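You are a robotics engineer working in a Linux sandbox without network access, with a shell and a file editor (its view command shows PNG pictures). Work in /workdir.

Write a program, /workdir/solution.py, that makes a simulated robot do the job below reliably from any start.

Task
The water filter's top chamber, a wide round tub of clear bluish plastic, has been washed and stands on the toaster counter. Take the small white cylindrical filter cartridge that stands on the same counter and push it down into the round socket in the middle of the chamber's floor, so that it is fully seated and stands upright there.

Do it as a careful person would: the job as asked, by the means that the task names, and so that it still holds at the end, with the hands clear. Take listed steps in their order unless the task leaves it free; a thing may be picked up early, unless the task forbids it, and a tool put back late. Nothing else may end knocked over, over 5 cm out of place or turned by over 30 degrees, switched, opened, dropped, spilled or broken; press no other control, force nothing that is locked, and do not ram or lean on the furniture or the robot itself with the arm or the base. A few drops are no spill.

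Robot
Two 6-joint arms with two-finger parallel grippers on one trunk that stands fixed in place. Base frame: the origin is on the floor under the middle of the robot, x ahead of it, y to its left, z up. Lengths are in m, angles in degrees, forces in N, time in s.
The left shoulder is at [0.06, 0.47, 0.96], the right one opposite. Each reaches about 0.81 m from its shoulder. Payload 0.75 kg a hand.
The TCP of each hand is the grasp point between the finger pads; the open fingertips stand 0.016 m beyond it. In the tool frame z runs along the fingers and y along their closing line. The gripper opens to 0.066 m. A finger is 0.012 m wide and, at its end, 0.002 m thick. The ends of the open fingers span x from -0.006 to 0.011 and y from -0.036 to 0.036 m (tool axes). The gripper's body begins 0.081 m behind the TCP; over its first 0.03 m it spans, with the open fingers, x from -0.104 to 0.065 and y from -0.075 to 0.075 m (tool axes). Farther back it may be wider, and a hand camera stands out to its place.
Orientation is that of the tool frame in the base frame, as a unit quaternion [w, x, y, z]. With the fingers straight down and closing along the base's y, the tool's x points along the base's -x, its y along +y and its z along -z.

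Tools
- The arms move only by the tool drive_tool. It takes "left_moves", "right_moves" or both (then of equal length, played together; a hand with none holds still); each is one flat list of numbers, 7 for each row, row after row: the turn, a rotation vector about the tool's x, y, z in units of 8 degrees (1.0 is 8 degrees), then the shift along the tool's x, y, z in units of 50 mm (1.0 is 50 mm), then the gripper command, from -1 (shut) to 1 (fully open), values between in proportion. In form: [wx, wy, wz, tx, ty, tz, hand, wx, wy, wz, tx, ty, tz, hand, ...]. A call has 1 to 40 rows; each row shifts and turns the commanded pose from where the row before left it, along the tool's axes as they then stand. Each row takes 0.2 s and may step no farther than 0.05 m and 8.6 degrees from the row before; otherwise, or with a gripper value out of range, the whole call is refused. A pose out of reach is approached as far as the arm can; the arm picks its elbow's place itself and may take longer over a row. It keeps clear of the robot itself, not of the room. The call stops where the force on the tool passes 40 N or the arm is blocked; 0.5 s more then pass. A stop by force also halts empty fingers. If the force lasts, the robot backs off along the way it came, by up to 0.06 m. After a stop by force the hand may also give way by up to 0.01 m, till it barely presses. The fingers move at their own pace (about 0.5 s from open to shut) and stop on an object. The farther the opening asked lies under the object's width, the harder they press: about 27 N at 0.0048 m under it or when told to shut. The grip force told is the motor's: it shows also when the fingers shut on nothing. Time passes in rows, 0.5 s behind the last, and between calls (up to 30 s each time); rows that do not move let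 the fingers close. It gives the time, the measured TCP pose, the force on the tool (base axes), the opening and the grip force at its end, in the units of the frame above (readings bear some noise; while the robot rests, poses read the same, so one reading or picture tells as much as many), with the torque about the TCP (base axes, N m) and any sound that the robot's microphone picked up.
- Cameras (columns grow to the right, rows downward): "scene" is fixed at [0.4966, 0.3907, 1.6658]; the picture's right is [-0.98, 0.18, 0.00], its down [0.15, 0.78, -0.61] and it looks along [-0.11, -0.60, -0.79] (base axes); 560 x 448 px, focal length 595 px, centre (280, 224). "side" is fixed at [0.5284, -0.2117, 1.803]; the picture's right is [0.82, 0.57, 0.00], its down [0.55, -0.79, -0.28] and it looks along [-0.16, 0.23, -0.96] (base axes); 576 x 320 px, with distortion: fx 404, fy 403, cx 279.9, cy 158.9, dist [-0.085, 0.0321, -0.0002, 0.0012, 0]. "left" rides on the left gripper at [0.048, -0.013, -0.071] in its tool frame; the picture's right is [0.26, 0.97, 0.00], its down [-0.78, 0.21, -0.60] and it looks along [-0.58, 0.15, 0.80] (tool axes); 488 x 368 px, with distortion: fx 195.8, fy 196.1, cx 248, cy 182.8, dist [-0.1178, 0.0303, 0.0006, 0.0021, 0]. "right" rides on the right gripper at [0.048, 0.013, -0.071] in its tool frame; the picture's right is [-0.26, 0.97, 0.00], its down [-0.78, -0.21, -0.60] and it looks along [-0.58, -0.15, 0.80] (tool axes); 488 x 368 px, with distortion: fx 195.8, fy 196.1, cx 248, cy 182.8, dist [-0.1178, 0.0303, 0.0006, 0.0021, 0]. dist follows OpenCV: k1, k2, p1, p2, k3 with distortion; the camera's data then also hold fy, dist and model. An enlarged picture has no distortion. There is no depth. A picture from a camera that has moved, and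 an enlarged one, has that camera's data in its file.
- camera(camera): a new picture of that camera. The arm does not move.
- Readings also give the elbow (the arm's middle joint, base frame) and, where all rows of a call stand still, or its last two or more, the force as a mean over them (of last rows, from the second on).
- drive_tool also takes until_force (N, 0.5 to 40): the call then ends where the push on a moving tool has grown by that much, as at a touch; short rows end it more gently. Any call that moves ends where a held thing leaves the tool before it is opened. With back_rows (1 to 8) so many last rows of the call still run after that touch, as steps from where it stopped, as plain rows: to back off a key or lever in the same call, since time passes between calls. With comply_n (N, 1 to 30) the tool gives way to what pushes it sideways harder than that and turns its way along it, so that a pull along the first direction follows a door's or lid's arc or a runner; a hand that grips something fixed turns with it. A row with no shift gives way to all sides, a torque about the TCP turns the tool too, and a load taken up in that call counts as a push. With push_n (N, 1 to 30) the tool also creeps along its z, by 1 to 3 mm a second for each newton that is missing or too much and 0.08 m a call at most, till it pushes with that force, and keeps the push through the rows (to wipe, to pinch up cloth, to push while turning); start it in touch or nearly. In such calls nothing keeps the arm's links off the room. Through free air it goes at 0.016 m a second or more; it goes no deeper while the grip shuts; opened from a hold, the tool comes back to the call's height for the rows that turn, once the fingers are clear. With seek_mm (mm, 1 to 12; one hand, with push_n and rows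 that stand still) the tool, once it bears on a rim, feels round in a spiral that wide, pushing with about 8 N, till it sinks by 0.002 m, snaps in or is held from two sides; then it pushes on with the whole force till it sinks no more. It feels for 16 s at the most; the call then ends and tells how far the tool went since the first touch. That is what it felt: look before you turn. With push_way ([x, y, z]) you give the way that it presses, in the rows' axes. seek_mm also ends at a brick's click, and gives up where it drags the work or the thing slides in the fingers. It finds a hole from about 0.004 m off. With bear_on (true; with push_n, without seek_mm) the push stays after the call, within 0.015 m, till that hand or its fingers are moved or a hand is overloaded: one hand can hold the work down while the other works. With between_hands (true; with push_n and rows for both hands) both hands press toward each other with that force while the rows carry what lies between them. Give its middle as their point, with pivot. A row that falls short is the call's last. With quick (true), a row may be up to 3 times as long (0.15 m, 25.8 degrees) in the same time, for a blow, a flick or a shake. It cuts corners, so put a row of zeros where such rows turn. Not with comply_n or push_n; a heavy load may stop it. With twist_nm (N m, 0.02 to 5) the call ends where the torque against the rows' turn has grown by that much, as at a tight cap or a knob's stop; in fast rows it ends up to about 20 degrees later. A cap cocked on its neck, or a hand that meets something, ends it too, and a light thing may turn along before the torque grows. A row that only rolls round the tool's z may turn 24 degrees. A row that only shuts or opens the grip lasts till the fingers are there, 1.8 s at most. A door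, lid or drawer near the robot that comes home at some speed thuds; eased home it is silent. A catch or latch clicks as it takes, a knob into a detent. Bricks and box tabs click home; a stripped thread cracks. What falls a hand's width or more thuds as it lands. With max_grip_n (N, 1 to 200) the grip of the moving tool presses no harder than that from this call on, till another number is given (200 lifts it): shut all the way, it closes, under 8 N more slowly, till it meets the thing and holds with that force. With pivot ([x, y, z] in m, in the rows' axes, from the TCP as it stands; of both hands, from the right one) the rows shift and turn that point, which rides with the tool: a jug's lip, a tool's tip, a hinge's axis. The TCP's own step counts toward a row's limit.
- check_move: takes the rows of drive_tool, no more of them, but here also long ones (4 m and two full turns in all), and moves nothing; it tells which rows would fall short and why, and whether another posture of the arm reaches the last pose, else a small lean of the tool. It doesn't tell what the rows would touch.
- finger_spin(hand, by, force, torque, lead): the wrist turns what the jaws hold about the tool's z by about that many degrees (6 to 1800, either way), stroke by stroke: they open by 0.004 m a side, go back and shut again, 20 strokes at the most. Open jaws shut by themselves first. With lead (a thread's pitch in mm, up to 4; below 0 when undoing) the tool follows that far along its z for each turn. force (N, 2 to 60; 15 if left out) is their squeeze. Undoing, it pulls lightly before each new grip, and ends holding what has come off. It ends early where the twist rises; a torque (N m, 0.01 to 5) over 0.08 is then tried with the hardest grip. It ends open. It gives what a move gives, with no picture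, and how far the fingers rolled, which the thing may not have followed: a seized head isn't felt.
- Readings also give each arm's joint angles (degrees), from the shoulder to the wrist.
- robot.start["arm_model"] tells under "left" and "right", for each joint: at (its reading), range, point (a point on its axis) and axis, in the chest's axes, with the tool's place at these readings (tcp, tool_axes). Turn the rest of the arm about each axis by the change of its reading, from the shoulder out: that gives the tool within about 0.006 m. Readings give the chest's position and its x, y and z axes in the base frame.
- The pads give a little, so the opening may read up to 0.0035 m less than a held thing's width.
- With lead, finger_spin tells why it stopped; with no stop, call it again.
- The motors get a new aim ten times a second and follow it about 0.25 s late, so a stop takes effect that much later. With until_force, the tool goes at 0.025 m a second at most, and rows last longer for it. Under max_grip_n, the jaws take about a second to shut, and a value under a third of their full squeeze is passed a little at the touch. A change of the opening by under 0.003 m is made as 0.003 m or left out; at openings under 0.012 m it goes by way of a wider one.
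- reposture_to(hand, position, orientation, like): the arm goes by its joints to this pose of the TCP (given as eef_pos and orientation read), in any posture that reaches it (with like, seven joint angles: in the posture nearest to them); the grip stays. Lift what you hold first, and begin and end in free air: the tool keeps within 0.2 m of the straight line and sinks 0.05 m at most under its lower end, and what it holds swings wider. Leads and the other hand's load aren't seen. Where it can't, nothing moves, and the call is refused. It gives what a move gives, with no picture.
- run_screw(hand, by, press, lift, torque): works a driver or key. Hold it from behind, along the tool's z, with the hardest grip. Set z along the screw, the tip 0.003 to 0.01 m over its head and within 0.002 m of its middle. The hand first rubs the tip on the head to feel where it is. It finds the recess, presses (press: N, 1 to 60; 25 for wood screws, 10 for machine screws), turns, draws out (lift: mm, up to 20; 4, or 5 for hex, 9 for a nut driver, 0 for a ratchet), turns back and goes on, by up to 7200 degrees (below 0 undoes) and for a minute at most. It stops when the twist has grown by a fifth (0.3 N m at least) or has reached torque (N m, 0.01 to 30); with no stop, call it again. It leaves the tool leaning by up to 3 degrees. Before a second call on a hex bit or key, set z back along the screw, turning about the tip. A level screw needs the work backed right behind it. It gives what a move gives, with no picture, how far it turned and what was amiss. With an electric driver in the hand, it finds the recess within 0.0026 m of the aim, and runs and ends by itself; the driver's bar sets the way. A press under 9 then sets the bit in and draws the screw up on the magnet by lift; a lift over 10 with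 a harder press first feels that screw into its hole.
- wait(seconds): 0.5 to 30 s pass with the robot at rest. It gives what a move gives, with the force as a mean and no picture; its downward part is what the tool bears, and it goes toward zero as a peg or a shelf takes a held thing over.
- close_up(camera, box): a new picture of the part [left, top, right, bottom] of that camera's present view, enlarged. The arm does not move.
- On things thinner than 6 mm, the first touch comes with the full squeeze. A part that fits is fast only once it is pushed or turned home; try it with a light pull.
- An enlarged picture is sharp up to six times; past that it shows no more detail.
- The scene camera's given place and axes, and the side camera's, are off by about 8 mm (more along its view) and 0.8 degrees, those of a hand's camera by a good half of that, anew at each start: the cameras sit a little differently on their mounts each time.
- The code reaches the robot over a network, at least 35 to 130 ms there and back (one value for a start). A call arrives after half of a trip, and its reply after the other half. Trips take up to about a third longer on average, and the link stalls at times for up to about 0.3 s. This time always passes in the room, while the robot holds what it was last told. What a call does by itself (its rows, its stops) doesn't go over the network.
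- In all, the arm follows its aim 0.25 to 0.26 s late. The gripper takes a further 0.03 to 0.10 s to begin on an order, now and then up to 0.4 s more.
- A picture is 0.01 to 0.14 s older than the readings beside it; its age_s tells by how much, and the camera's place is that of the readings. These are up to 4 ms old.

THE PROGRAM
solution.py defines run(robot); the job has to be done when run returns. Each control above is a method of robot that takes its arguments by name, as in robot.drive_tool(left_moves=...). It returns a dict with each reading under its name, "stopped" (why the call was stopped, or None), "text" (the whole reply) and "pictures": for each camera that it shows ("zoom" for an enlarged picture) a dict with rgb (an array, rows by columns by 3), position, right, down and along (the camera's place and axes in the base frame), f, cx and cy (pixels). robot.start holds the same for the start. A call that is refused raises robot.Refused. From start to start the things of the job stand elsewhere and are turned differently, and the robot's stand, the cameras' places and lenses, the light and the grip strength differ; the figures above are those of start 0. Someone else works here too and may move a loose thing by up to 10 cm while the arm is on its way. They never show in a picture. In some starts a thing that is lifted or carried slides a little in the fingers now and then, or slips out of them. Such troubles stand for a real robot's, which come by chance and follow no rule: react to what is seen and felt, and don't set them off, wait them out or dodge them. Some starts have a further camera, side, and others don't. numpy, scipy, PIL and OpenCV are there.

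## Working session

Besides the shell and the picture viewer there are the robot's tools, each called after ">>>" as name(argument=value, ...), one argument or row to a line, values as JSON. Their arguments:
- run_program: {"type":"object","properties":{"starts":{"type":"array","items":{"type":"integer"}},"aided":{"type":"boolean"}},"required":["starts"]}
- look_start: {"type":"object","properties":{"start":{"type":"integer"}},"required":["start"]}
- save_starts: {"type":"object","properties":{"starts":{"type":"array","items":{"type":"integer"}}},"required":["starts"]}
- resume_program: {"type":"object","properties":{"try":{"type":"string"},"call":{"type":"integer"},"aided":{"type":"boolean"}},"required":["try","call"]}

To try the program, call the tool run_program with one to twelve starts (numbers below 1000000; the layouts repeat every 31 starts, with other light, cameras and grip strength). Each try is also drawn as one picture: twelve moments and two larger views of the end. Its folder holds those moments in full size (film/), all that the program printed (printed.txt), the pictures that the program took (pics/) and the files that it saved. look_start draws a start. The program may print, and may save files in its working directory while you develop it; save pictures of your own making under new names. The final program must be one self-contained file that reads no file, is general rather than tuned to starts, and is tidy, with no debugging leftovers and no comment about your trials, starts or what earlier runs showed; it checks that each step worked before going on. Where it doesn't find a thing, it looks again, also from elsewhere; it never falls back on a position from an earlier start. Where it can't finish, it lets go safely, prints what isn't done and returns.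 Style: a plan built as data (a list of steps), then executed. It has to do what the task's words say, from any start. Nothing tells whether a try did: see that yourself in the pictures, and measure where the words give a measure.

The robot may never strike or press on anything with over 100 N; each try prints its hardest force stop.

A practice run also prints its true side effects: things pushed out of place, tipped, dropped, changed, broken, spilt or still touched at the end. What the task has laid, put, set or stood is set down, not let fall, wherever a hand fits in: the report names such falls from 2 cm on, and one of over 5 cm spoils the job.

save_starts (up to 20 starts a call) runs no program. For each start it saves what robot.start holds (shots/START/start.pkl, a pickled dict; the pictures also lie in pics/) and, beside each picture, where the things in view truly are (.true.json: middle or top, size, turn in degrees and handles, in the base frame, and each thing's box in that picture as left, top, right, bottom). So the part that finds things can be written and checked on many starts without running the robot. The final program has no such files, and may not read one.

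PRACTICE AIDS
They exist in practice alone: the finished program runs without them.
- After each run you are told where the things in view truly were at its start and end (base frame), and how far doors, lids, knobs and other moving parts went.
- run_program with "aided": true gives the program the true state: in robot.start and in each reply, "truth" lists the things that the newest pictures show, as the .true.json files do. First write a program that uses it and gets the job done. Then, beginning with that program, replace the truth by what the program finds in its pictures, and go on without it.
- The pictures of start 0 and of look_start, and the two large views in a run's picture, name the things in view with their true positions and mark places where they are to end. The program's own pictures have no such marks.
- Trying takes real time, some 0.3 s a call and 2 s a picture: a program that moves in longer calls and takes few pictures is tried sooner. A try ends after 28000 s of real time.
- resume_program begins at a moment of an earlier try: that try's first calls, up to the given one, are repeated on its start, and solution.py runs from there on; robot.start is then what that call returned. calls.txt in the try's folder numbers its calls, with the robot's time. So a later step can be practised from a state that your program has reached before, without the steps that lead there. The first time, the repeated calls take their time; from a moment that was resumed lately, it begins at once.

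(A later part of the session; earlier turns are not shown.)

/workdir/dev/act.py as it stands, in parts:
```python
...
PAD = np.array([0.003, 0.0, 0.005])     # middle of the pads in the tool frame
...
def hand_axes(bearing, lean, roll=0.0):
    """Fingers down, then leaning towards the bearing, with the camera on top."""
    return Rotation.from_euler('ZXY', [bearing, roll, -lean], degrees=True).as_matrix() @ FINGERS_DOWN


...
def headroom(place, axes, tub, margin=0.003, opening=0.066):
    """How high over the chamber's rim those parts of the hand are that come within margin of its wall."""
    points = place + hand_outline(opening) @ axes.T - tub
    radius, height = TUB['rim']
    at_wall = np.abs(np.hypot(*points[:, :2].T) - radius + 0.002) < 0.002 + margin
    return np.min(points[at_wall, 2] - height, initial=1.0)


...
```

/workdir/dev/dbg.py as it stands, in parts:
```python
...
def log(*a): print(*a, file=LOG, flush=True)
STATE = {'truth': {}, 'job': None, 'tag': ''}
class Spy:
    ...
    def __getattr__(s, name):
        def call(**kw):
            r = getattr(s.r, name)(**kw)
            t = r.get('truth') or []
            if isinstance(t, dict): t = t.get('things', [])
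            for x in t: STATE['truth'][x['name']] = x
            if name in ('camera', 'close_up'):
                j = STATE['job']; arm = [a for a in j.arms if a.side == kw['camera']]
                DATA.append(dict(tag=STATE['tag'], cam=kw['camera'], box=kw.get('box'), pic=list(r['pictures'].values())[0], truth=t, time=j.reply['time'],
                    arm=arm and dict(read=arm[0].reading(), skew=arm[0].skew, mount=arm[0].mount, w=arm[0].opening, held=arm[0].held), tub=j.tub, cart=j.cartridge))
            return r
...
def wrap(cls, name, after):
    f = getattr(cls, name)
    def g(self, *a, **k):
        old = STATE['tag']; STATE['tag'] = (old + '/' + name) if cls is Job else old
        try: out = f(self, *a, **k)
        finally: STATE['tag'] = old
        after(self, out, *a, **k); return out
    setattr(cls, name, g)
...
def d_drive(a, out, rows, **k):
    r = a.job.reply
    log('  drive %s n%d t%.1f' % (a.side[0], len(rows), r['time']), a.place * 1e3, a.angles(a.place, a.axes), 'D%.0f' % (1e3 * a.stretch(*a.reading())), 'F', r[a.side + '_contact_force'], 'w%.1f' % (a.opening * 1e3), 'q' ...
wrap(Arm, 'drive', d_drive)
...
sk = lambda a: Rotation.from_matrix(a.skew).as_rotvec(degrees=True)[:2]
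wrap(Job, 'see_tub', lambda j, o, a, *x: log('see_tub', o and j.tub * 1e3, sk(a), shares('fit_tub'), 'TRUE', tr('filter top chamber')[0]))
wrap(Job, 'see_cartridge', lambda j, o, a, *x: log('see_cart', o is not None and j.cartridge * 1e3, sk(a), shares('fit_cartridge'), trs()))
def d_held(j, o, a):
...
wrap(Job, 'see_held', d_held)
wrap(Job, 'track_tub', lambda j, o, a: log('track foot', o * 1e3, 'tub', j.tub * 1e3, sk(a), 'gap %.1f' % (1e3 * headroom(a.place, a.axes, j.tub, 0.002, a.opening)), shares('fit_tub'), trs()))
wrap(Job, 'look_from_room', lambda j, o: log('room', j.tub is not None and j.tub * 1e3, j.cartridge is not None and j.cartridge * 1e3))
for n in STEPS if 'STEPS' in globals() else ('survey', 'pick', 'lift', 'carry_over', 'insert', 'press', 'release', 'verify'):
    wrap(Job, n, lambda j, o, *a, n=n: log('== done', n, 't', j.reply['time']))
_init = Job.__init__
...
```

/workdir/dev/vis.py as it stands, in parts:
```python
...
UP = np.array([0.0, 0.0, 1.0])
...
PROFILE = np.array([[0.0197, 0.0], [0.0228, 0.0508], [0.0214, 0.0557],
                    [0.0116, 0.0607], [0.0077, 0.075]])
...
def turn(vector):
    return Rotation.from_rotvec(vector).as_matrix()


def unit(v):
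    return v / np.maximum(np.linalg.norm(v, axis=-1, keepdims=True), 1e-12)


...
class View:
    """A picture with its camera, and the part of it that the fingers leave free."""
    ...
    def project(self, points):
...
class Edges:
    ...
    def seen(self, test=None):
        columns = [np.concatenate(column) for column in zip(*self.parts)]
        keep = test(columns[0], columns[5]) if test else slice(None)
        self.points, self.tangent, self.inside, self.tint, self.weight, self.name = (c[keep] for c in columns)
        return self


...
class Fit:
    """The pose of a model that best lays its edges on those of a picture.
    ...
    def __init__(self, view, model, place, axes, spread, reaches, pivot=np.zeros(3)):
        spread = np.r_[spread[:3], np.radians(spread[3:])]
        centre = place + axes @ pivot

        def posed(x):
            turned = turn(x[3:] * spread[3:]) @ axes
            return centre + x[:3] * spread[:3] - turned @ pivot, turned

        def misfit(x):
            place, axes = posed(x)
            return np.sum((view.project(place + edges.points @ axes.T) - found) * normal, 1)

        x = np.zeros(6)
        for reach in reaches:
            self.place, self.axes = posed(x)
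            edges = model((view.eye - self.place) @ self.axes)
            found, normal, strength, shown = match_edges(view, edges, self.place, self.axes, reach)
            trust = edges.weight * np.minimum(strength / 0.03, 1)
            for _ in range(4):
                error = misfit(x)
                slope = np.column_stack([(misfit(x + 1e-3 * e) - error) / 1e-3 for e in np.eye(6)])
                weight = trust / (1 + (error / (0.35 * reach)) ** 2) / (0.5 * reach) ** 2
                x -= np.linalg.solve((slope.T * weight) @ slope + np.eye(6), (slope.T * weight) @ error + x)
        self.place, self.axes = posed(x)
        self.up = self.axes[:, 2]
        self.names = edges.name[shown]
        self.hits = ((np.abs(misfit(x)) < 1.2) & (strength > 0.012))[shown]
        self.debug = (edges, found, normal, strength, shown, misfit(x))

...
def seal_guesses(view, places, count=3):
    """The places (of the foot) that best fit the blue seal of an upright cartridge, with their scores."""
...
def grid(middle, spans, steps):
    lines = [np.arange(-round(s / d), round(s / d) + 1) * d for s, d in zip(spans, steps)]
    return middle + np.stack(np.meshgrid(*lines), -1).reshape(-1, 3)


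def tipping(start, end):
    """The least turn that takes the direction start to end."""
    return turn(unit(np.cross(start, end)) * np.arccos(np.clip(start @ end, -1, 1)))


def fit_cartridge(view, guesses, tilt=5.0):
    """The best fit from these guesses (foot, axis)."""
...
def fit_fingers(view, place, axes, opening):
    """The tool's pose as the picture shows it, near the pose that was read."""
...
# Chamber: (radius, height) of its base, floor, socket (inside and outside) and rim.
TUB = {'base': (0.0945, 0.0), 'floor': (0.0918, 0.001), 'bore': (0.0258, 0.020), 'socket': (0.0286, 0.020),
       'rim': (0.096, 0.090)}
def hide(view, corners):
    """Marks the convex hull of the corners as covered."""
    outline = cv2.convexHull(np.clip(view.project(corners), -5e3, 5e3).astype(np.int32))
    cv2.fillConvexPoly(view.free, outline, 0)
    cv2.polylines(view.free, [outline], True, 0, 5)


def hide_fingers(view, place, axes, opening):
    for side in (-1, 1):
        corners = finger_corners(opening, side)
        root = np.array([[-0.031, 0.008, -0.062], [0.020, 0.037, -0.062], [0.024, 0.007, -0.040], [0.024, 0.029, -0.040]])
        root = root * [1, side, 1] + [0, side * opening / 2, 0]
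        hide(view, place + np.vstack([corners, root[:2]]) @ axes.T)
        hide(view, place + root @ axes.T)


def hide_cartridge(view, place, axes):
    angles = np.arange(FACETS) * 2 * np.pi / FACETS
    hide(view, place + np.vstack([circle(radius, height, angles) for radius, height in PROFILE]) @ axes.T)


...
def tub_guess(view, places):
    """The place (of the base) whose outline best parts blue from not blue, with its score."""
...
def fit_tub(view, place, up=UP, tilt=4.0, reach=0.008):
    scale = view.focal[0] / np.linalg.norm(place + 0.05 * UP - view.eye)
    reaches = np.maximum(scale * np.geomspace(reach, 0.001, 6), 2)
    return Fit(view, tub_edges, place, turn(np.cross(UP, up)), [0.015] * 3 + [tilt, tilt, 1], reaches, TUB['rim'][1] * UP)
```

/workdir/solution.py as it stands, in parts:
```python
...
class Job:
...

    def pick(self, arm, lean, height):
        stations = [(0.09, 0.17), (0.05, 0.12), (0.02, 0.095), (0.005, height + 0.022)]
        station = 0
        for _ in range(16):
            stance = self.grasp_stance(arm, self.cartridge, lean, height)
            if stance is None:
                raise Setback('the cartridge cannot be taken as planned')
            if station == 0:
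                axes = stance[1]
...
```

```bash
cd /workdir; for r in 004 005 006 007 008 009; do echo "== $r"; cut -c1-170 runs/${r}_start7/printed.txt | grep -v '^\[' | grep -v 'every row' | tail -9; done
```

```text
== 004
go t 35.2 [0.5598 0.0109 1.0077] err [-0.2  0.9 -2.3] [ 0.2  0.4 -0.1] D 0.567 F [-7.7, -7.4, -1.5] w 0.0173  
go t 36.7 [0.5607 0.0118 1.0036] err [0.7 1.8 3.6] [ 0.4 -0.2  0.1] D 0.565 F [11.4, 9.0, 5.4] w 0.0173  
go t 37.7 [0.5605 0.0118 1.0034] err [0.5 1.8 8.4] [ 0.7 -0.8  0.2] D 0.563 F [18.1, 14.1, 11.6] w 0.0173  
go t 39.1 [0.56   0.0114 1.0034] err [ 0.   1.4 13.4] [ 0.8 -1.2 -0.3] D 0.561 F [14.8, 12.3, 12.7] w 0.0173  
go t 40.5 [0.5603 0.0108 1.0033] err [ 0.3  0.8 18.3] [ 1.3 -1.3 -0.1] D 0.560 F [6.3, 6.4, 18.0] w 0.0173  
go t 42.1 [0.5606 0.0111 1.0031] err [ 0.6  1.1 23.1] [ 1.6 -1.4  0. ] D 0.559 F [17.3, 13.6, 28.9] w 0.0173  
go t 43.4 [0.5604 0.0118 1.0038] err [ 0.4  1.8 28.8] [ 1.8 -1.8  0.1] D 0.559 F [0.7, 1.0, 0.6] w 0.0173 stopped in row 3 (right hand): the force on the tool passed its 
grip 0 0.0332 0.4
go t 47.5 [ 0.5171 -0.0523  1.0995] err [  3.2   3.1 -10.5] [-0.   0.3  0.1] D 0.536 F [17.9, 14.1, 4.4] w 0.0335  
== 005
go t 54.9 [0.5756 0.0582 0.9763] err [-0.1  0.3 10.8] [ 0.8 -0.6  0. ] D 0.592 F [7.4, 6.6, 24.8] w 0.0  
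, 1.0]]
   true ([0.481, -0.143, 0.947], 0, [0.91, 0.985], 'tcp-c', array([ 94.6, 201.2,  29.3])) ([0.571, 0.023, 0.955], 0)
go t 56.5 [0.576  0.0582 0.9755] err [ 0.4  0.  11.2] [ 0.6 -0.3  0.1] D 0.593 F [-3.2, -3.1, 25.7] w 0.0  
, 1.0]]
   true ([0.481, -0.143, 0.947], 0, [0.91, 0.985], 'tcp-c', array([ 95. , 201.2,  28.5])) ([0.571, 0.023, 0.955], 0)
grip 0 0.0329 0.1
   true ([0.481, -0.143, 0.947], 0, [0.91, 0.985], 'tcp-c', array([ 94.6, 201.4,  29.1])) ([0.571, 0.023, 0.955], 0)
go t 62.3 [ 0.5121 -0.0574  1.0361] err [ -1.8  -2.  -73.9] [0.2 0.3 0.2] D 0.495 F [15.6, 14.7, 0.9] w 0.0329  
== 006
go t 56.7 [0.5633 0.0212 0.9905] err [ 0.5  0.7 11.7] [ 1.1 -0.5 -0.2] D 0.567 F [3.5, 1.4, 35.5] w 0.0181  
   true ([0.563, 0.012, 0.956], 1, [0.918, 0.994], 'tcp-c', array([ 0.3,  9.2, 34.5])) ([0.56, 0.01, 0.955], 0)
go t 58.2 [0.5631 0.0216 0.9915] err [-0.2  0.4 13. ] [ 1.2 -0.6 -0.3] D 0.567 F [4.5, 4.2, 2.0] w 0.0181 stopped in row 4 (right hand): the force on the tool passed its 
   true ([0.563, 0.012, 0.956], 1, [0.918, 0.994], 'tcp-c', array([ 0.1,  9.6, 35.5])) ([0.561, 0.01, 0.955], 0)
go t 60.3 [0.5617 0.0198 1.0443] err [-1.6 -1.4  3.8] [ 0.2 -0.4  0. ] D 0.584 F [-25.4, -22.8, -10.0] w 0.0181  
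   true ([0.562, 0.01, 1.008], 2, [0.97, 1.047], 'tcp-c', array([-0.3,  9.8, 36.3])) ([0.561, 0.01, 0.955], 0)
grip 0 0.0329 0.0
   true ([0.507, -0.023, 0.935], 88, [0.903, 0.967], 'tcp-c', array([ 54.7,  43.3, 111.7])) ([0.56, 0.01, 0.955], 0)
go t 64.0 [ 0.5491 -0.0064  1.1397] err [  0.6  -0.1 -10.3] [-0.5  0.5 -0.1] D 0.604 F [-13.9, -11.5, -8.4] w 0.0329  
== 007
  File "solution.py", line 86, in run
    A.go(h,p+[-0.02,-0.025,0.13],R,step=0.02);A.true(h,'side');A.zoom('side',np.array([.56,.01,.95]),45);A.zoom('scene',np.array([.56,.01,.95]),47)
                                                                                                         ~~~~~~^^^^^^^^^^^^^^^^^^^^^^^^^^^^^^^^^^^^
  File "solution.py", line 72, in zoom
    pic=s.robot.start['pictures'][cam];u,v=project(pic,P);H,W=pic['rgb'].shape[:2];hh=w*H/W
        ~~~~~~~~~~~~~~~~~~~~~~~~~^^^^^
KeyError: 'scene'
== 008
  File "solution.py", line 86, in run
    A.go(h,p+[-0.02,-0.025,0.13],R,step=0.02);A.true(h,'side');A.zoom('side',np.array([.56,.01,.95]),45);A.zoom('scene',np.array([.56,.01,.95]),47)
                                                                                                         ~~~~~~^^^^^^^^^^^^^^^^^^^^^^^^^^^^^^^^^^^^
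  File "solution.py", line 72, in zoom
    pic=s.robot.start['pictures'][cam];u,v=project(pic,P);H,W=pic['rgb'].shape[:2];hh=w*H/W
        ~~~~~~~~~~~~~~~~~~~~~~~~~^^^^^
KeyError: 'scene'
== 009
   true ([0.561, 0.011, 0.961], 1, [0.923, 0.999], 'tcp-c', array([-0.8,  8.5, 35.5])) ([0.56, 0.01, 0.955], 0)
grip 0.6 0.0532 0.0
   true ([0.56, 0.011, 0.955], 0, [0.918, 0.993], 'tcp-c', array([ 0.3,  8.4, 41.1])) ([0.56, 0.01, 0.955], 0)
go t 49.3 [0.5603 0.019  1.0557] err [ 0.1 -0.5 -0.8] [-0.2 -0.1 -0.1] D 0.585 F [-25.3, -22.2, -9.9] w 0.0532  
   true ([0.56, 0.011, 0.955], 0, [0.918, 0.993], 'tcp-c', array([  0.3,   8. , 100.7])) ([0.56, 0.01, 0.955], 0)
go t 51.1 [ 0.5248 -0.022   1.1091] err [  4.6   3.5 -17.4] [-0.9  1.1  0. ] D 0.563 F [19.8, 19.0, 7.7] w 0.0532  
   true ([0.56, 0.011, 0.955], 0, [0.918, 0.993], 'tcp-c', array([-35.2, -33. , 154.1])) ([0.56, 0.01, 0.955], 0)
```

```bash
cd /workdir; cat > dev/t2.py <<'E'
exec(open('dev/vis.py').read()+open('dev/act.py').read())
print('foot height at touch (as seen), h=0.046; collar top is seen at 22, floor at 10')
for op in (0.042,0.05,0.066,0.018):
    row=[]
    for th in (30,35,40,43,45,48,50,52,55,58):
        ax=hand_axes(0,th);z=0.04;h=0.046
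        g=headroom((z+h)*UP-ax@PAD,ax,np.zeros(3),0.002,op)
        row.append('%d:%.0f'%(th,(z-g+0.0037)*1e3))
    print(op,row)
for d in (0.62,0.647,0.68,0.693,0.717,0.73,0.75):
    row=[]
    for th in (30,35,40,43,45,48,50,52,55,58):
        ax=hand_axes(13,th);p=np.array([d,0,0.91+0.022+0.046-0.96])-ax@PAD
        row.append('%d:%.0f'%(th,1e3*np.linalg.norm(p-0.2*ax[:,2])))
    print(d,row)
E
python3 dev/t2.py; python3 - <<'E'
import cv2,numpy as np
ims=[cv2.resize(cv2.imread('/workdir/shots/%d/pics/000_scene.png'%s),(336,269),interpolation=cv2.INTER_AREA) for s in (1,4,5,8,9,13,14,15)]
cv2.imwrite('/workdir/m.png',np.vstack([np.hstack(ims[:4]),np.hstack(ims[4:])]))
E
```

```text
foot height at touch (as seen), h=0.046; collar top is seen at 22, floor at 10
0.042 ['30:-15', '35:-9', '40:-3', '43:1', '45:4', '48:8', '50:12', '52:16', '55:21', '58:26']
0.05 ['30:-15', '35:-9', '40:-3', '43:2', '45:6', '48:11', '50:15', '52:18', '55:23', '58:28']
0.066 ['30:-15', '35:-9', '40:2', '43:8', '45:12', '48:17', '50:20', '52:24', '55:28', '58:32']
0.018 ['30:-15', '35:-9', '40:-3', '43:1', '45:4', '48:8', '50:11', '52:14', '55:18', '58:23']
0.62 ['30:553', '35:536', '40:520', '43:510', '45:504', '48:495', '50:489', '52:484', '55:475', '58:468']
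0.647 ['30:579', '35:562', '40:545', '43:536', '45:530', '48:521', '50:515', '52:509', '55:501', '58:494']
0.68 ['30:610', '35:593', '40:577', '43:567', '45:561', '48:552', '50:547', '52:541', '55:533', '58:525']
0.693 ['30:622', '35:605', '40:589', '43:580', '45:574', '48:565', '50:559', '52:554', '55:546', '58:538']
0.717 ['30:645', '35:628', '40:612', '43:603', '45:597', '48:588', '50:582', '52:577', '55:569', '58:561']
0.73 ['30:657', '35:641', '40:625', '43:615', '45:609', '48:600', '50:595', '52:589', '55:581', '58:574']
0.75 ['30:676', '35:660', '40:644', '43:635', '45:629', '48:620', '50:614', '52:609', '55:601', '58:594']
```

View /workdir/m.png

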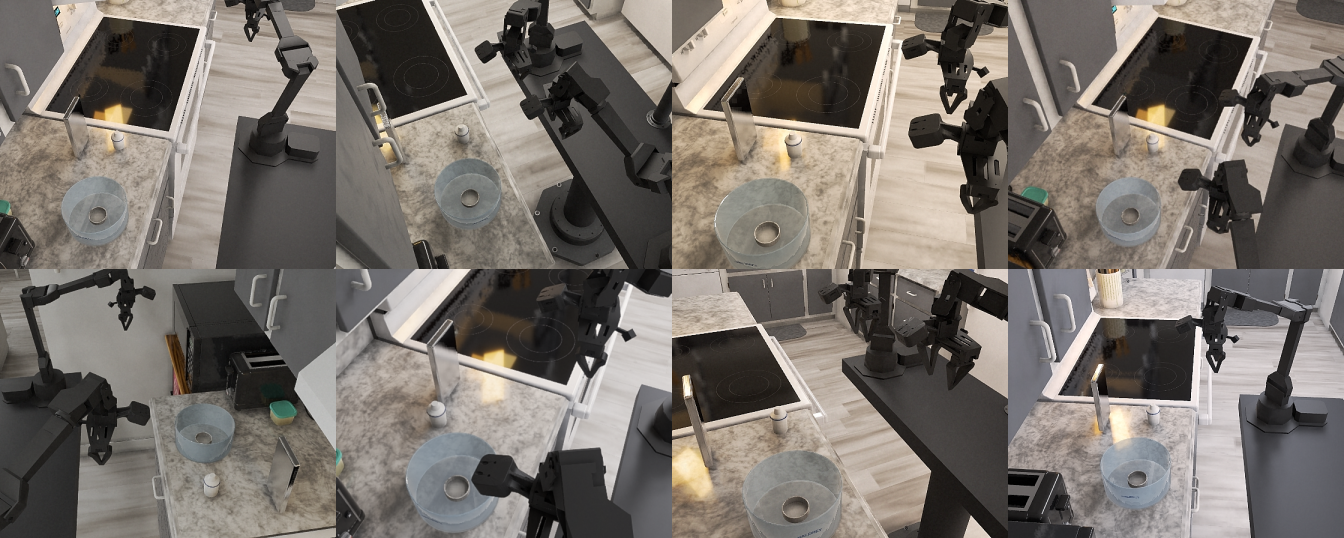

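```bash
cd /workdir; cp dev/act.py dev/act_v1.py; python3 - <<'E'
s=open('dev/vis.py').read()
s=s.replace("self.hits = ((np.abs(misfit(x)) < 1.2) & (strength > 0.012))[shown]","self.hits = ((np.abs(misfit(x)) < 0.6 * reaches[-1]) & (strength > 0.012))[shown]")
s=s.replace("np.geomspace(reach, 0.001, 6), 2)","np.geomspace(reach, 0.002, 6), 2)")
s=s.replace("'bore': (0.0258, 0.020), 'socket': (0.0286, 0.020),","'bore': (0.0254, 0.021), 'socket': (0.029, 0.021),")
s=s.replace("""        hide(view, place + root @ axes.T)
""","""        hide(view, place + root @ axes.T)
    hide(view, place + np.array([[x, y, z] for x, z in ((-0.021, -0.068), (-0.021, -0.09)) for y in (-0.06, 0, 0.06)]) @ axes.T)
""")
open('dev/vis.py','w').write(s)
E
cat > dev/act.py <<'E'


SHOULDER = np.array([0.06, 0.47, 0.96])
WRIST = 0.2                             # from the TCP back to the wrist
STRETCH = 0.586                         # farthest from its shoulder that the wrist works well
WORKTOP = 0.91                          # usual height of a counter, where searches begin
PAD = np.array([0.003, 0.0, 0.005])     # middle of the pads in the tool frame
FINGERS_DOWN = np.diag([1.0, -1.0, -1.0])
SWING = 13.0                            # least angle of the hand off the arm's plane, for the wrist's stops
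OPEN, LOOSE, SHUT = 0.066, 0.052, 0.0   # openings of the fingers
SEAT, COLLAR = 0.010, 0.022             # heights of the socket's floor and top over the chamber's base
KNOB = 0.067                            # height on the cartridge at which its knob is held
PUSH = 32.0                             # N
ATTEMPTS = 7


class Setback(Exception):
    """A step did not work; the job is made safe, looked over and planned anew."""


def hand_axes(bearing, lean, roll=0.0):
    """Fingers down, then leaning towards the bearing, with the camera on top."""
    return Rotation.from_euler('ZXY', [bearing, roll, -lean], degrees=True).as_matrix() @ FINGERS_DOWN


def ahead(axes):
    """The level direction in which the hand leans."""
    return unit(np.cross(axes[:, 1], -UP))


def apart(a, b):
    return np.hypot(*(a - b)[:2])


def hand_outline(opening):
    """Points along the hand's lower edges, in the tool frame."""
    half = opening / 2
    lines = [((-0.003, half + 0.002, 0.016), (-0.027, half + 0.026, -0.048)),
             ((-0.020, half + 0.026, -0.048), (-0.020, half + 0.026, -0.081)),
             ((-0.021, 0.0, -0.081), (-0.021, 0.075, -0.081)),
             ((-0.021, 0.075, -0.081), (-0.021, 0.075, -0.105)),
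             ((-0.029, 0.0, -0.092), (-0.029, 0.035, -0.092)),
             ((-0.029, 0.025, -0.102), (-0.104, 0.025, -0.102)),
             ((-0.029, 0.0, -0.102), (-0.104, 0.0, -0.102))]
    points = np.vstack([np.linspace(a, b, 20) for a, b in lines])
    return np.vstack([points, points * [1, -1, 1]])


def headroom(place, axes, tub, opening, margin=0.002):
    """How high over the chamber's rim those parts of the hand are that come within margin of its wall."""
    points = place + hand_outline(opening) @ axes.T - tub
    radius, height = TUB['rim']
    at_wall = np.abs(np.hypot(*points[:, :2].T) - radius + 0.002) < 0.002 + margin
    return np.min(points[at_wall, 2] - height - 0.004, initial=1.0)


class Arm:
    """One arm with its camera. Its poses are the readings, levelled by what the camera has seen."""

    def __init__(self, job, side):
        self.job, self.side = job, side
        self.sign = 1 if side == 'left' else -1
        self.shoulder = SHOULDER * [1, self.sign, 1]
        self.aim = self.reading()[1]
        self.skew = np.eye(3)
        self.mount, self.mount_quality = np.zeros(3), 0.0
        self.grip = OPEN
        self.held = None
        self.lens = View(job.robot.camera(camera=side)['pictures'][side])
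        self.eye, self.gaze = (self.lens.eye - self.place) @ self.axes, self.axes.T @ self.lens.axes

    def reading(self):
        w, x, y, z = self.job.reply[self.side + '_orientation']
        return np.array(self.job.reply[self.side + '_eef_pos']), Rotation.from_quat([x, y, z, w]).as_matrix()

    @property
    def place(self):
        return self.reading()[0]

    @property
    def axes(self):
        return self.skew @ self.reading()[1]

    @property
    def opening(self):
        return self.job.reply[self.side + '_gripper_width']

    @property
    def force(self):
        return np.array(self.job.reply[self.side + '_contact_force'])

    def held_pose(self):
        """The foot and the axis of the held cartridge."""
        foot, axis = self.held
        return self.place + self.axes @ foot, self.axes @ axis

    def bearing(self, place):
        return np.degrees(np.arctan2(*(place - self.shoulder)[1::-1]))

    def stance(self, place, lean, swing=SWING):
        """The hand's axes for working at a place, swung towards the arm's own side."""
        return hand_axes(self.bearing(place) + self.sign * swing, lean)

    def angles(self, place, axes):
        """Swing (0 to 360, between the wrist's stops), lean and roll of the hand."""
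        bearing, roll, pitch = Rotation.from_matrix(axes @ FINGERS_DOWN).as_euler('ZXY', degrees=True)
        return np.array([self.sign * (bearing - self.bearing(place)) % 360, -pitch, roll])

    def wrist(self, place, axes):
        return place - WRIST * self.skew.T @ axes[:, 2] - self.shoulder

    def stretch(self, place, axes):
        return np.linalg.norm(self.wrist(place, axes))

    def drawn_in(self, place, axes, limit=STRETCH - 0.012):
        """The place, moved level towards the shoulder as far as the reach demands."""
        wrist = self.wrist(place, axes)
        excess = np.hypot(*wrist[:2]) - np.sqrt(limit ** 2 - wrist[2] ** 2)
        return place - max(excess, 0) * unit(wrist * [1, 1, 0])

    def least_lean(self, pad, least=40):
        """The steepest lean at which the pads reach a place."""
        for lean in range(least, 66):
            axes = self.stance(pad, lean)
            if self.stretch(pad - axes @ PAD, axes) < STRETCH:
                break
        return lean

    def drive(self, rows, **options):
        """Plays rows of (turn in degrees, shift in m), both in the commanded tool frame."""
        for first in range(0, len(rows), 40):
            moves = [float(x) for turned, shift in rows[first:first + 40]
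                     for x in (*turned / 8, *shift / 0.05, 2 * self.grip / OPEN - 1)]
            self.job.reply = self.job.robot.drive_tool(**{self.side + '_moves': moves}, **options)
            if self.job.reply['stopped']:
                self.aim = self.reading()[1]
                return self.job.reply['stopped']
            for turned, _ in rows[first:first + 40]:
                self.aim = self.aim @ turn(np.radians(turned))

    def shift(self, way, count, **options):
        return self.drive([(np.zeros(3), self.aim.T @ way / count)] * count, **options)

    def move(self, place, axes=None, step=0.03):
        """Commands the way from where the tool is to the pose; the soft joints may stop short of it."""
        axes = self.axes if axes is None else axes
        start, lead = self.place, self.aim @ self.axes.T
        first, last = self.angles(start, self.axes), self.angles(place, axes)
        last[0] = np.clip(last[0], 2, 358)
        sweep = np.abs(last - first).sum() + abs(self.bearing(place) - self.bearing(start))
        count = int(np.ceil(max(np.linalg.norm(place - start) / step, sweep / min(6, 300 * step), 1)))
        rows, aim = [], self.aim
        for share in np.arange(1, count + 1) / count:
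            swing, lean, roll = first + share * (last - first)
            turned = lead @ hand_axes(self.bearing(start + share * (place - start)) + self.sign * swing, lean, roll)
            rows.append((Rotation.from_matrix(aim.T @ turned).as_rotvec(degrees=True), aim.T @ (place - start) / count))
            aim = turned
        if stopped := self.drive(rows):
            raise Setback(f'the {self.side} arm was stopped: {stopped}')

    def settle(self, place, axes, step, within):
        for _ in range(4):
            self.move(place, axes, step)
            if np.linalg.norm(self.place - place) < within:
                break

    def set_grip(self, opening):
        self.grip = opening
        self.shift(np.zeros(3), 2)

    def view(self, around=None, span=0.0):
        """A picture from the hand, enlarged if a place is given, with the fingers masked."""
        place, axes = self.reading()
        if around is None:
            view = View(self.job.robot.camera(camera=self.side)['pictures'][self.side])
        else:
            self.lens.eye, self.lens.axes = place + self.axes @ (self.eye - self.mount), self.axes @ self.gaze
            view = self.job.close_up(self.side, self.lens, around, span)
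        view.eye = place + self.skew @ (view.eye - place - axes @ self.mount)
        view.axes = self.skew @ view.axes
        hide_fingers(view, place, self.axes, self.opening)
        return view

    def find_fingers(self):
        """Measures where the camera truly sits, from the open fingertips in its picture."""
        if self.mount_quality < 0.9:
            view = self.view(self.place + 0.008 * self.axes[:, 2], 0.062)
            view.free[:] = 1
            fit = fit_fingers(view, self.place, self.axes, self.opening)
            if fit.share() > max(self.mount_quality, 0.6):
                self.mount, self.mount_quality = self.mount + self.axes.T @ (fit.place - self.place), fit.share()

    def level(self, fit):
        """Takes the fitted thing as standing upright, corrects the readings by it and gives its place."""
        correction = tipping(fit.up, UP)
        self.skew = correction @ self.skew
        return self.place + correction @ (fit.place - self.place)


class Job:
    """What is known of the chamber (tub) and the cartridge, and the steps that a plan is made of."""

    def __init__(self, robot):
        self.robot, self.reply = robot, robot.start
        self.arms = [Arm(self, 'right'), Arm(self, 'left')]
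        self.tub = self.cartridge = self.taken_from = None
        self.pressed = False

    # Looking

    def close_up(self, camera, view, around, span):
        """An enlarged picture that reaches span (m) to either side of a place."""
        size = np.array(view.rgb.shape[1::-1])
        half = size / size[0] * np.clip(view.focal[0] * span / np.linalg.norm(around - view.eye), size[0] / 12, size[0] / 2)
        middle = np.clip(view.project(around), half, size - half)
        box = [int(x) for x in np.r_[middle - half, middle + half]]
        return View(self.robot.close_up(camera=camera, box=box)['pictures']['zoom'])

    def search_tub(self, view, places):
        score, place = tub_guess(view, places)
        fit = fit_tub(view, tub_guess(view, grid(place, [0.012, 0.012, 0.024], [0.003, 0.003, 0.004]))[1])
        return fit if score > 0.3 and fit.share('rim') > 0.7 and fit.share('rim', 'floor', 'base') > 0.55 else None

    def match_cartridge(self, view, place, span, depth):
        """The upright cartridge within span of a place, and within depth of its height."""
        levels = np.arange(-depth, depth + 1e-6, 0.008)
        guesses = [seal_guesses(view, grid(place + level * UP, [span, span, 0], [0.0015] * 3), 1)[0] for level in levels]
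        fit = fit_cartridge(view, [(place, UP)] + [(guess, UP) for _, guess in guesses])
        return fit if fit.share() > 0.6 and fit.share('seal') > 0.6 and fit.up[2] > np.cos(np.radians(12)) else None

    def search_cartridge(self, view, places, enlarge):
        pixels = view.project(places + 0.05 * UP)
        places = places[(pixels > 0).all(1) & (pixels < view.rgb.shape[1::-1]).all(1)]
        for _, guess in seal_guesses(view, places, 5) if len(places) else []:
            if fit := self.match_cartridge(enlarge(guess + 0.04 * UP, 0.08), guess, 0.03, 0.024):
                return fit

    def look_from_room(self):
        worktop = np.array([0.62, 0.0, WORKTOP])
        for camera in ('scene', 'side'):
            if camera in self.robot.start['pictures'] and (self.tub is None or self.cartridge is None):
                view = View(self.robot.camera(camera=camera)['pictures'][camera])
                if self.tub is None and (fit := self.search_tub(view, grid(worktop, [0.3, 0.55, 0], [0.008] * 3))):
                    self.tub = np.r_[fit.place[:2], WORKTOP]
                if self.cartridge is None and (fit := self.search_cartridge(
                        view, grid(worktop, [0.3, 0.55, 0], [0.002] * 3), partial(self.close_up, camera, view))):
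                    self.cartridge = np.r_[fit.place[:2], WORKTOP]

    def tub_view(self, arm):
        view = arm.view()
        if arm.held or self.cartridge is not None:
            foot, axis = arm.held_pose() if arm.held else (self.cartridge, UP)
            hide_cartridge(view, foot, tipping(UP, axis))
        return view

    def see_tub(self, arm, middle, span):
        fit = self.search_tub(self.tub_view(arm), grid(middle, [span, span, 0.012], [0.005, 0.005, 0.012]))
        if fit:
            self.tub = arm.level(fit)
        return fit

    def track_tub(self, arm):
        """Measures the chamber anew from just above it or within it."""
        view = self.tub_view(arm)
        for reach in (0.008, 0.02):
            fit = fit_tub(view, self.tub, tilt=1.5, reach=reach)
            if fit.share('rim') > 0.5 and fit.share() > 0.6:
                self.tub = arm.level(fit)
                return
        raise Setback('the chamber is not where it was seen')

    def see_cartridge(self, arm, middle, span, level=True):
        """Looks closely at a place, then all round it; gives the fit, if the cartridge stands there."""
        fit = self.match_cartridge(arm.view(middle + 0.045 * UP, 0.07), middle, 0.02, 0.016)
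        if not fit and span:
            fit = self.search_cartridge(arm.view(), grid(middle, [span, span, 0], [0.002] * 3), arm.view)
        if fit:
            self.cartridge = arm.level(fit) if level else fit.place
        return fit

    def see_held(self, arm):
        """Checks that the cartridge is still in the fingers and measures how it sits there."""
        if arm.opening < 0.01:
            raise Setback('the cartridge is not in the fingers')
        foot, axis = arm.held_pose()
        view = arm.view(foot + PROFILE[2, 1] * axis, 0.045)
        fit = fit_cartridge(view, [(foot, axis)], 3.0)
        if fit.share() < 0.7:
            pad = arm.place + arm.axes @ PAD
            heights = (KNOB - 0.003, KNOB + 0.003) if arm.opening < 0.03 else (0.032, 0.038, 0.044, 0.05, 0.056)
            axes = [turn(np.radians(angle) * arm.axes[:, 1]) @ axis for angle in range(-18, 19, 6)]
            fit = max(fit, fit_cartridge(view, [(pad - h * a, a) for a in axes for h in heights]), key=Fit.share)
        if fit.share() < 0.5:
            raise Setback('the cartridge is not seen in the fingers')
        arm.held = (fit.place - arm.place) @ arm.axes, fit.up @ arm.axes

    # Getting about

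    def look_over(self, arm, place):
        axes = arm.stance(place, 58)
        arm.move(arm.drawn_in(place - 0.17 * ahead(axes) + 0.23 * UP, axes, 0.55), axes)

    def park(self, arm):
        home = np.array([0.29, arm.sign * 0.45, 1.16])
        swing, lean, _ = arm.angles(arm.place, arm.axes)
        if abs(arm.place[1]) < 0.4 or arm.place[0] > 0.42:
            arm.move(home, arm.axes if abs(lean) < 10 else arm.stance(home, lean, max(swing, 25)), 0.04)

    def bring_up(self, arm):
        """Clears the other arm away and turns this hand so that its camera is on top."""
        for other in self.arms:
            if other is not arm:
                self.park(other)
        if arm.angles(arm.place, arm.axes)[0] > 90:
            ready = np.array([0.30, arm.sign * 0.33, 1.17])
            arm.move(ready, arm.stance(ready, 0, 25), 0.04)
            arm.move(ready + 0.06 * UP, arm.stance(ready, 30, 25))

    def rise(self, arm):
        """Takes the hand straight up until it and its load are over the chamber's rim, and a little back."""
        axes, floor = arm.axes, WORKTOP if self.tub is None else self.tub[2]
        for height, back, limit in ((0.125, 0.0, STRETCH + 0.014), (0.185, 0.04, STRETCH - 0.01)):
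            if arm.place[2] < floor + height - 0.01:
                place = np.r_[arm.place[:2], floor + height] - back * ahead(axes)
                arm.settle(arm.drawn_in(place, axes, limit), axes, 0.01, 0.012)

    def bring_foot(self, arm, place, step):
        """Moves the held cartridge so that its foot comes to the place, as upright as the reach allows."""
        foot, axis = arm.held
        upright = tipping(arm.axes @ axis, UP) @ arm.axes
        upright = turn(np.radians(arm.sign * (SWING - arm.angles(place, upright)[0])) * UP) @ upright
        for tilt in range(13):
            axes = turn(np.radians(tilt) * upright[:, 1]) @ upright
            if arm.stretch(place - axes @ foot, axes) < STRETCH + 0.008:
                break
        else:
            raise Setback('the cartridge has turned too far in the fingers')
        arm.move(place - axes @ foot, axes, step)
        self.see_held(arm)

    def close_on(self, arm, axes, height):
        """Brings the pads to that height on the standing cartridge and shuts them."""
        for _ in range(6):
            before = self.cartridge
            arm.move(before + height * UP - axes @ PAD, axes, 0.008)
            if not self.see_cartridge(arm, before, 0, level=False) or apart(self.cartridge, before) > 0.01:
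                raise Setback('the cartridge moved between the fingers')
            miss = np.abs(self.cartridge + height * UP - arm.place - arm.axes @ PAD).max()
            if miss < 0.0018:
                break
        if miss > 0.005:
            raise Setback('the fingers do not come to the cartridge')
        arm.held = (self.cartridge - arm.place) @ arm.axes, UP @ arm.axes
        arm.set_grip(SHUT)
        self.see_held(arm)

    # Steps

    def survey(self):
        """Finds the chamber and the cartridge: from the room's cameras, else from the hands."""
        self.look_from_room()
        if self.tub is None or self.cartridge is None:
            for arm in self.arms:
                self.park(arm)
            self.look_from_room()
        for arm in self.arms:
            for sideways in (0.1, 0.35, -0.05):
                if self.tub is None or self.cartridge is None:
                    spot = np.array([0.6, arm.sign * sideways, WORKTOP])
                    self.bring_up(arm)
                    self.look_over(arm, spot)
                    if self.tub is None:
                        self.see_tub(arm, spot, 0.25)
                    if self.cartridge is None:
                        self.see_cartridge(arm, spot, 0.3)
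        if self.tub is None or self.cartridge is None:
            raise Setback('the %s was not found' % ('chamber' if self.tub is None else 'cartridge'))
        self.sight_tub(self.nearest_arm(self.cartridge))

    def sight_tub(self, arm):
        """Brings this arm's camera over the chamber and measures the chamber by it."""
        self.bring_up(arm)
        self.look_over(arm, self.tub)
        arm.find_fingers()
        if not self.see_tub(arm, self.tub, 0.12):
            self.tub = None
            raise Setback('the chamber is not where it was seen')

    def pick(self, arm):
        """Closes in on the standing cartridge, looking again at each station, and takes it by its body."""
        lean, height = self.carrying_grip(arm)
        height = min(height, 0.049)
        stations = [(0.09, 0.17), (0.05, 0.12), (0.02, 0.095), (0.005, height + 0.022)]
        station = 0
        for _ in range(16):
            before = self.cartridge
            if station == 0:
                axes = self.grasp_stance(arm, lean, height)
            back, up = stations[station]
            arm.move(arm.drawn_in(before - back * ahead(axes) + up * UP - axes @ PAD, axes, STRETCH + 0.005), axes,
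                     0.03 if station == 0 else 0.012)
            arm.find_fingers()
            if not self.see_cartridge(arm, before, 0.16):
                raise Setback('the cartridge is not where it was seen')
            if apart(self.cartridge, before) > 0.012:
                if station > 1:
                    self.rise(arm)
                station = 0
            elif (station := station + 1) == len(stations):
                self.close_on(arm, axes, height)
                self.taken_from = self.cartridge
                return
        raise Setback('the cartridge does not keep still')

    def lift(self, arm):
        for height in (0.025, 0.125):
            place = arm.place + (self.taken_from[2] + height - arm.held_pose()[0][2]) * UP
            arm.settle(arm.drawn_in(place, arm.axes, STRETCH + 0.005), arm.axes, 0.012, 0.01)
            self.see_held(arm)
        self.cartridge = None

    def carry_to_tub(self, arm):
        for _ in range(5):
            tub = self.tub
            self.bring_foot(arm, tub - 0.15 * ahead(arm.stance(tub, 45)) + 0.13 * UP, 0.015)
            if not self.see_tub(arm, tub, 0.12):
                raise Setback('the chamber is not seen')
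            if apart(self.tub, tub) < 0.008:
                return
        raise Setback('the chamber does not keep still')

    def enter_tub(self, arm):
        way = ahead(arm.stance(self.tub, 45))
        for back, up in ((0.06, 0.116), (0.025, 0.07), (0.004, 0.04)):
            self.bring_foot(arm, self.tub - back * way + up * UP, 0.008)
            self.track_tub(arm)

    def lower_into_socket(self, arm):
        """Centres the foot over the socket and lowers it, to the floor or till the hand is near the rim."""
        for _ in range(16):
            foot = arm.held_pose()[0] - self.tub
            off = np.hypot(*foot[:2])
            lowest = max(SEAT, foot[2] + 0.001 - headroom(arm.place, arm.axes, self.tub, arm.opening))
            inside = foot[2] < COLLAR - 0.004 and off < 0.007
            if inside and foot[2] < lowest + 0.003:
                return
            if off < 0.004 and lowest > COLLAR - 0.005:
                raise Setback('the cartridge sits too high in the fingers')
            height = lowest - 0.001 if inside or off < 0.0018 else max(COLLAR + 0.007, lowest)
            self.bring_foot(arm, self.tub + height * UP, 0.004)
            self.track_tub(arm)
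        raise Setback('the cartridge did not go into the socket')

    def let_go(self, arm):
        self.cartridge = arm.held_pose()[0]
        arm.set_grip(LOOSE)
        arm.held = None

    def hold_knob(self, arm):
        """Takes the cartridge in the socket by its knob, where the fingers can bear on its shoulder."""
        knob = self.tub + (SEAT + KNOB) * UP
        axes = arm.stance(knob, arm.least_lean(knob))
        arm.move(arm.drawn_in(knob + 0.008 * UP - axes @ PAD, axes, STRETCH + 0.005), axes, 0.008)
        self.track_tub(arm)
        if not self.see_cartridge(arm, self.tub + SEAT * UP, 0, level=False):
            raise Setback('the cartridge does not stand in the socket')
        self.close_on(arm, axes, KNOB)
        self.track_tub(arm)

    def press(self, arm):
        """Pushes straight down till the force has grown by PUSH, and checks that the cartridge took it."""
        stopped = arm.shift(-0.1 * UP, 40, until_force=PUSH)
        if not stopped:
            arm.shift(0.1 * UP, 20)
        self.see_held(arm)
        self.track_tub(arm)
        self.pressed = True

    def set_down(self, arm):
        """Stands the cartridge beside the chamber, where both arms reach it."""
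        side = np.sign(self.taken_from[1] - self.tub[1])
        spot = np.r_[self.tub[:2] + [-0.088, side * 0.118], self.taken_from[2]]
        for height, step in ((0.125, 0.015), (0.03, 0.012), (0.004, 0.006)):
            self.bring_foot(arm, spot + height * UP, step)
        for _ in range(6):
            before = arm.place[2]
            arm.shift(-0.007 * UP, 2)
            if before - arm.place[2] < 0.002 and arm.held_pose()[0][2] < spot[2] + 0.006:
                break
        else:
            raise Setback('there is no counter under the cartridge')
        arm.shift(0.01 * UP, 2)
        self.let_go(arm)

    def withdraw(self, arm):
        self.rise(arm)
        arm.set_grip(OPEN)

    def inspect(self, arm):
        """Checks from above that the cartridge stands upright on the socket's floor."""
        self.track_tub(arm)
        fit = self.see_cartridge(arm, self.tub + SEAT * UP, 0, level=False)
        if not (fit and apart(fit.place, self.tub) < 0.008 and fit.place[2] < self.tub[2] + COLLAR - 0.003
                and fit.up[2] > np.cos(np.radians(5))):
            raise Setback('the cartridge does not stand upright in the socket')

    # Planning

    def nearest_arm(self, place):
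        return min(self.arms, key=lambda arm: apart(place, arm.shoulder))

    def carrying_grip(self, arm):
        """The lean at which the arm reaches the socket, and the height on the cartridge at which it then has
        to hold it for the hand to stay over the rim."""
        pad = self.tub + (COLLAR + 0.046) * UP
        lean = arm.least_lean(pad)
        if self.handing_over and arm is self.nearest_arm(self.cartridge):
            return 45, 0.04
        axes = arm.stance(pad, lean)
        return lean, max(0.04, 0.046 + 0.014 - headroom(pad - axes @ PAD, axes, self.tub, 0.044))

    def grasp_stance(self, arm, lean, height):
        """The hand's axes for the cartridge on the counter: in reach, clear of the chamber, facing the counter."""
        options = []
        for extra in range(0, 21, 2):
            for swing in np.arange(SWING, 60, 4):
                axes = arm.stance(self.cartridge, lean + extra, swing)
                place = self.cartridge + height * UP - axes @ PAD
                gaps = [gap for gap in (0.006, 0.012, 0.02) if headroom(place, axes, self.tub, OPEN, gap) > gap / 4]
                if gaps and arm.stretch(place + 0.02 * UP, axes) < STRETCH + 0.005:
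                    options.append((gaps[-1] - 0.0003 * abs(arm.bearing(place) + arm.sign * swing) - 0.002 * extra, axes))
        if not options:
            raise Setback('the cartridge cannot be reached')
        return max(options, key=lambda option: option[0])[1]

    def plan(self):
        """The steps, each with its arm, from the present state to the end of the job."""
        first = arm = self.nearest_arm(self.cartridge)
        steps = []
        if apart(self.cartridge, self.tub) > 0.03:
            self.handing_over = False
            other, = (other for other in self.arms if other is not first)
            if self.carrying_grip(first)[1] > max(0.048, self.carrying_grip(other)[1] + 0.003):
                self.handing_over, arm = True, other
                steps += [(step, first) for step in (self.pick, self.lift, self.set_down, self.withdraw)]
                steps += [(self.sight_tub, arm)]
            steps += [(step, arm) for step in (self.pick, self.lift, self.carry_to_tub, self.enter_tub,
                                               self.lower_into_socket, self.let_go)]
        return steps + [(step, arm) for step in (self.hold_knob, self.lower_into_socket, self.press, self.let_go,
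                                                 self.withdraw, self.inspect, self.park)]
E
cat > dev/exp4.py <<'E'


def run(robot):
    job = Job(robot)
    job.survey()
    for step, arm in job.plan():
        step(arm)
E
python3 - <<'E'
s=open('/workdir/dev/act.py').read()
s=s.replace("""        lean, height = self.carrying_grip(arm)
        height = min(height, 0.049)
""","")
s=s.replace("def pick(self, arm):","def pick(self, arm, lean, height):")
s=s.replace("""        if self.handing_over and arm is self.nearest_arm(self.cartridge):
            return 45, 0.04
""","")
s=s.replace("""    def lift(self, arm):""","""    def pick_for_socket(self, arm):
        lean, height = self.carrying_grip(arm)
        self.pick(arm, lean, min(height, 0.049))

    def pick_to_hand_over(self, arm):
        self.pick(arm, 45, 0.04)

    def lift(self, arm):""")
s=s.replace("            self.handing_over = False\n","").replace("self.handing_over, arm = True, other","arm = other")
s=s.replace("(self.pick, self.lift, self.set_down","(self.pick_to_hand_over, self.lift, self.set_down").replace("(self.pick, self.lift, self.carry","(self.pick_for_socket, self.lift, self.carry")
open('/workdir/dev/act.py','w').write(s)
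s=open('/workdir/dev/dbg.py').read()
s=s.replace("'D%.0f' % (1e3 * a.stretch(*a.reading()))","'D%.0f' % (1e3 * a.stretch(a.place, a.axes))")
s=s.replace("j = STATE['job']; arm = [a for a in j.arms if","j = STATE['job']; arm = [a for a in getattr(j, 'arms', []) if")
s=s.replace("tub=j.tub, cart=j.cartridge))","tub=getattr(j, 'tub', None), cart=getattr(j, 'cartridge', None)))")
s=s.replace("lambda j, o, a, *x: log('see_cart', o is not None and j.cartridge * 1e3, sk(a),","lambda j, o, a, *x, **k: log('see_cart', o is not None and j.cartridge * 1e3, o is not None and np.degrees(o.up[:2]), sk(a),")
s=s.replace("log('track foot', o * 1e3, 'tub', j.tub * 1e3, sk(a), 'gap %.1f' % (1e3 * headroom(a.place, a.axes, j.tub, 0.002, a.opening))","log('track foot', a.held and (a.held_pose()[0] - j.tub) * 1e3, 'tub', j.tub * 1e3, sk(a), 'gap %.1f' % (1e3 * headroom(a.place, a.axes, j.tub, a.opening))")
s=s.replace("for n in STEPS if 'STEPS' in globals() else ('survey', 'pick', 'lift', 'carry_over', 'insert', 'press', 'release', 'verify'):\n    wrap(Job, n, lambda j, o, *a, n=n: log('== done', n, 't', j.reply['time']))",
"for n in 'survey sight_tub pick lift carry_to_tub enter_tub lower_into_socket let_go hold_knob press set_down withdraw inspect make_safe stand_up'.split():\n    if hasattr(Job, n): wrap(Job, n, lambda j, o, *a, n=n: log('== done', n, 't', j.reply['time'], *[getattr(x, 'side', x) for x in a]))\n_si = Setback.__init__\ndef si(self, *a): log('!! SETBACK', STATE['tag'], *a); _si(self, *a)\nSetback.__init__ = si")
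open('/workdir/dev/dbg.py','w').write(s)
E
cat dev/vis.py dev/act.py dev/exp4.py dev/dbg.py > solution.py; python3 -c "import ast;ast.parse(open('solution.py').read())"; python3 - <<'E'
exec(open('/workdir/dev/vis.py').read()+open('/workdir/dev/act.py').read())
ax=hand_axes(0,40);print((turn(np.radians(10)*ax[:,1])@ax)[:,2],hand_axes(0,50)[:,2],ax[:,1])
E
```

```text
[ 0.76604444  0.         -0.64278761] [ 0.76604444  0.         -0.64278761] [ 0. -1.  0.]
```

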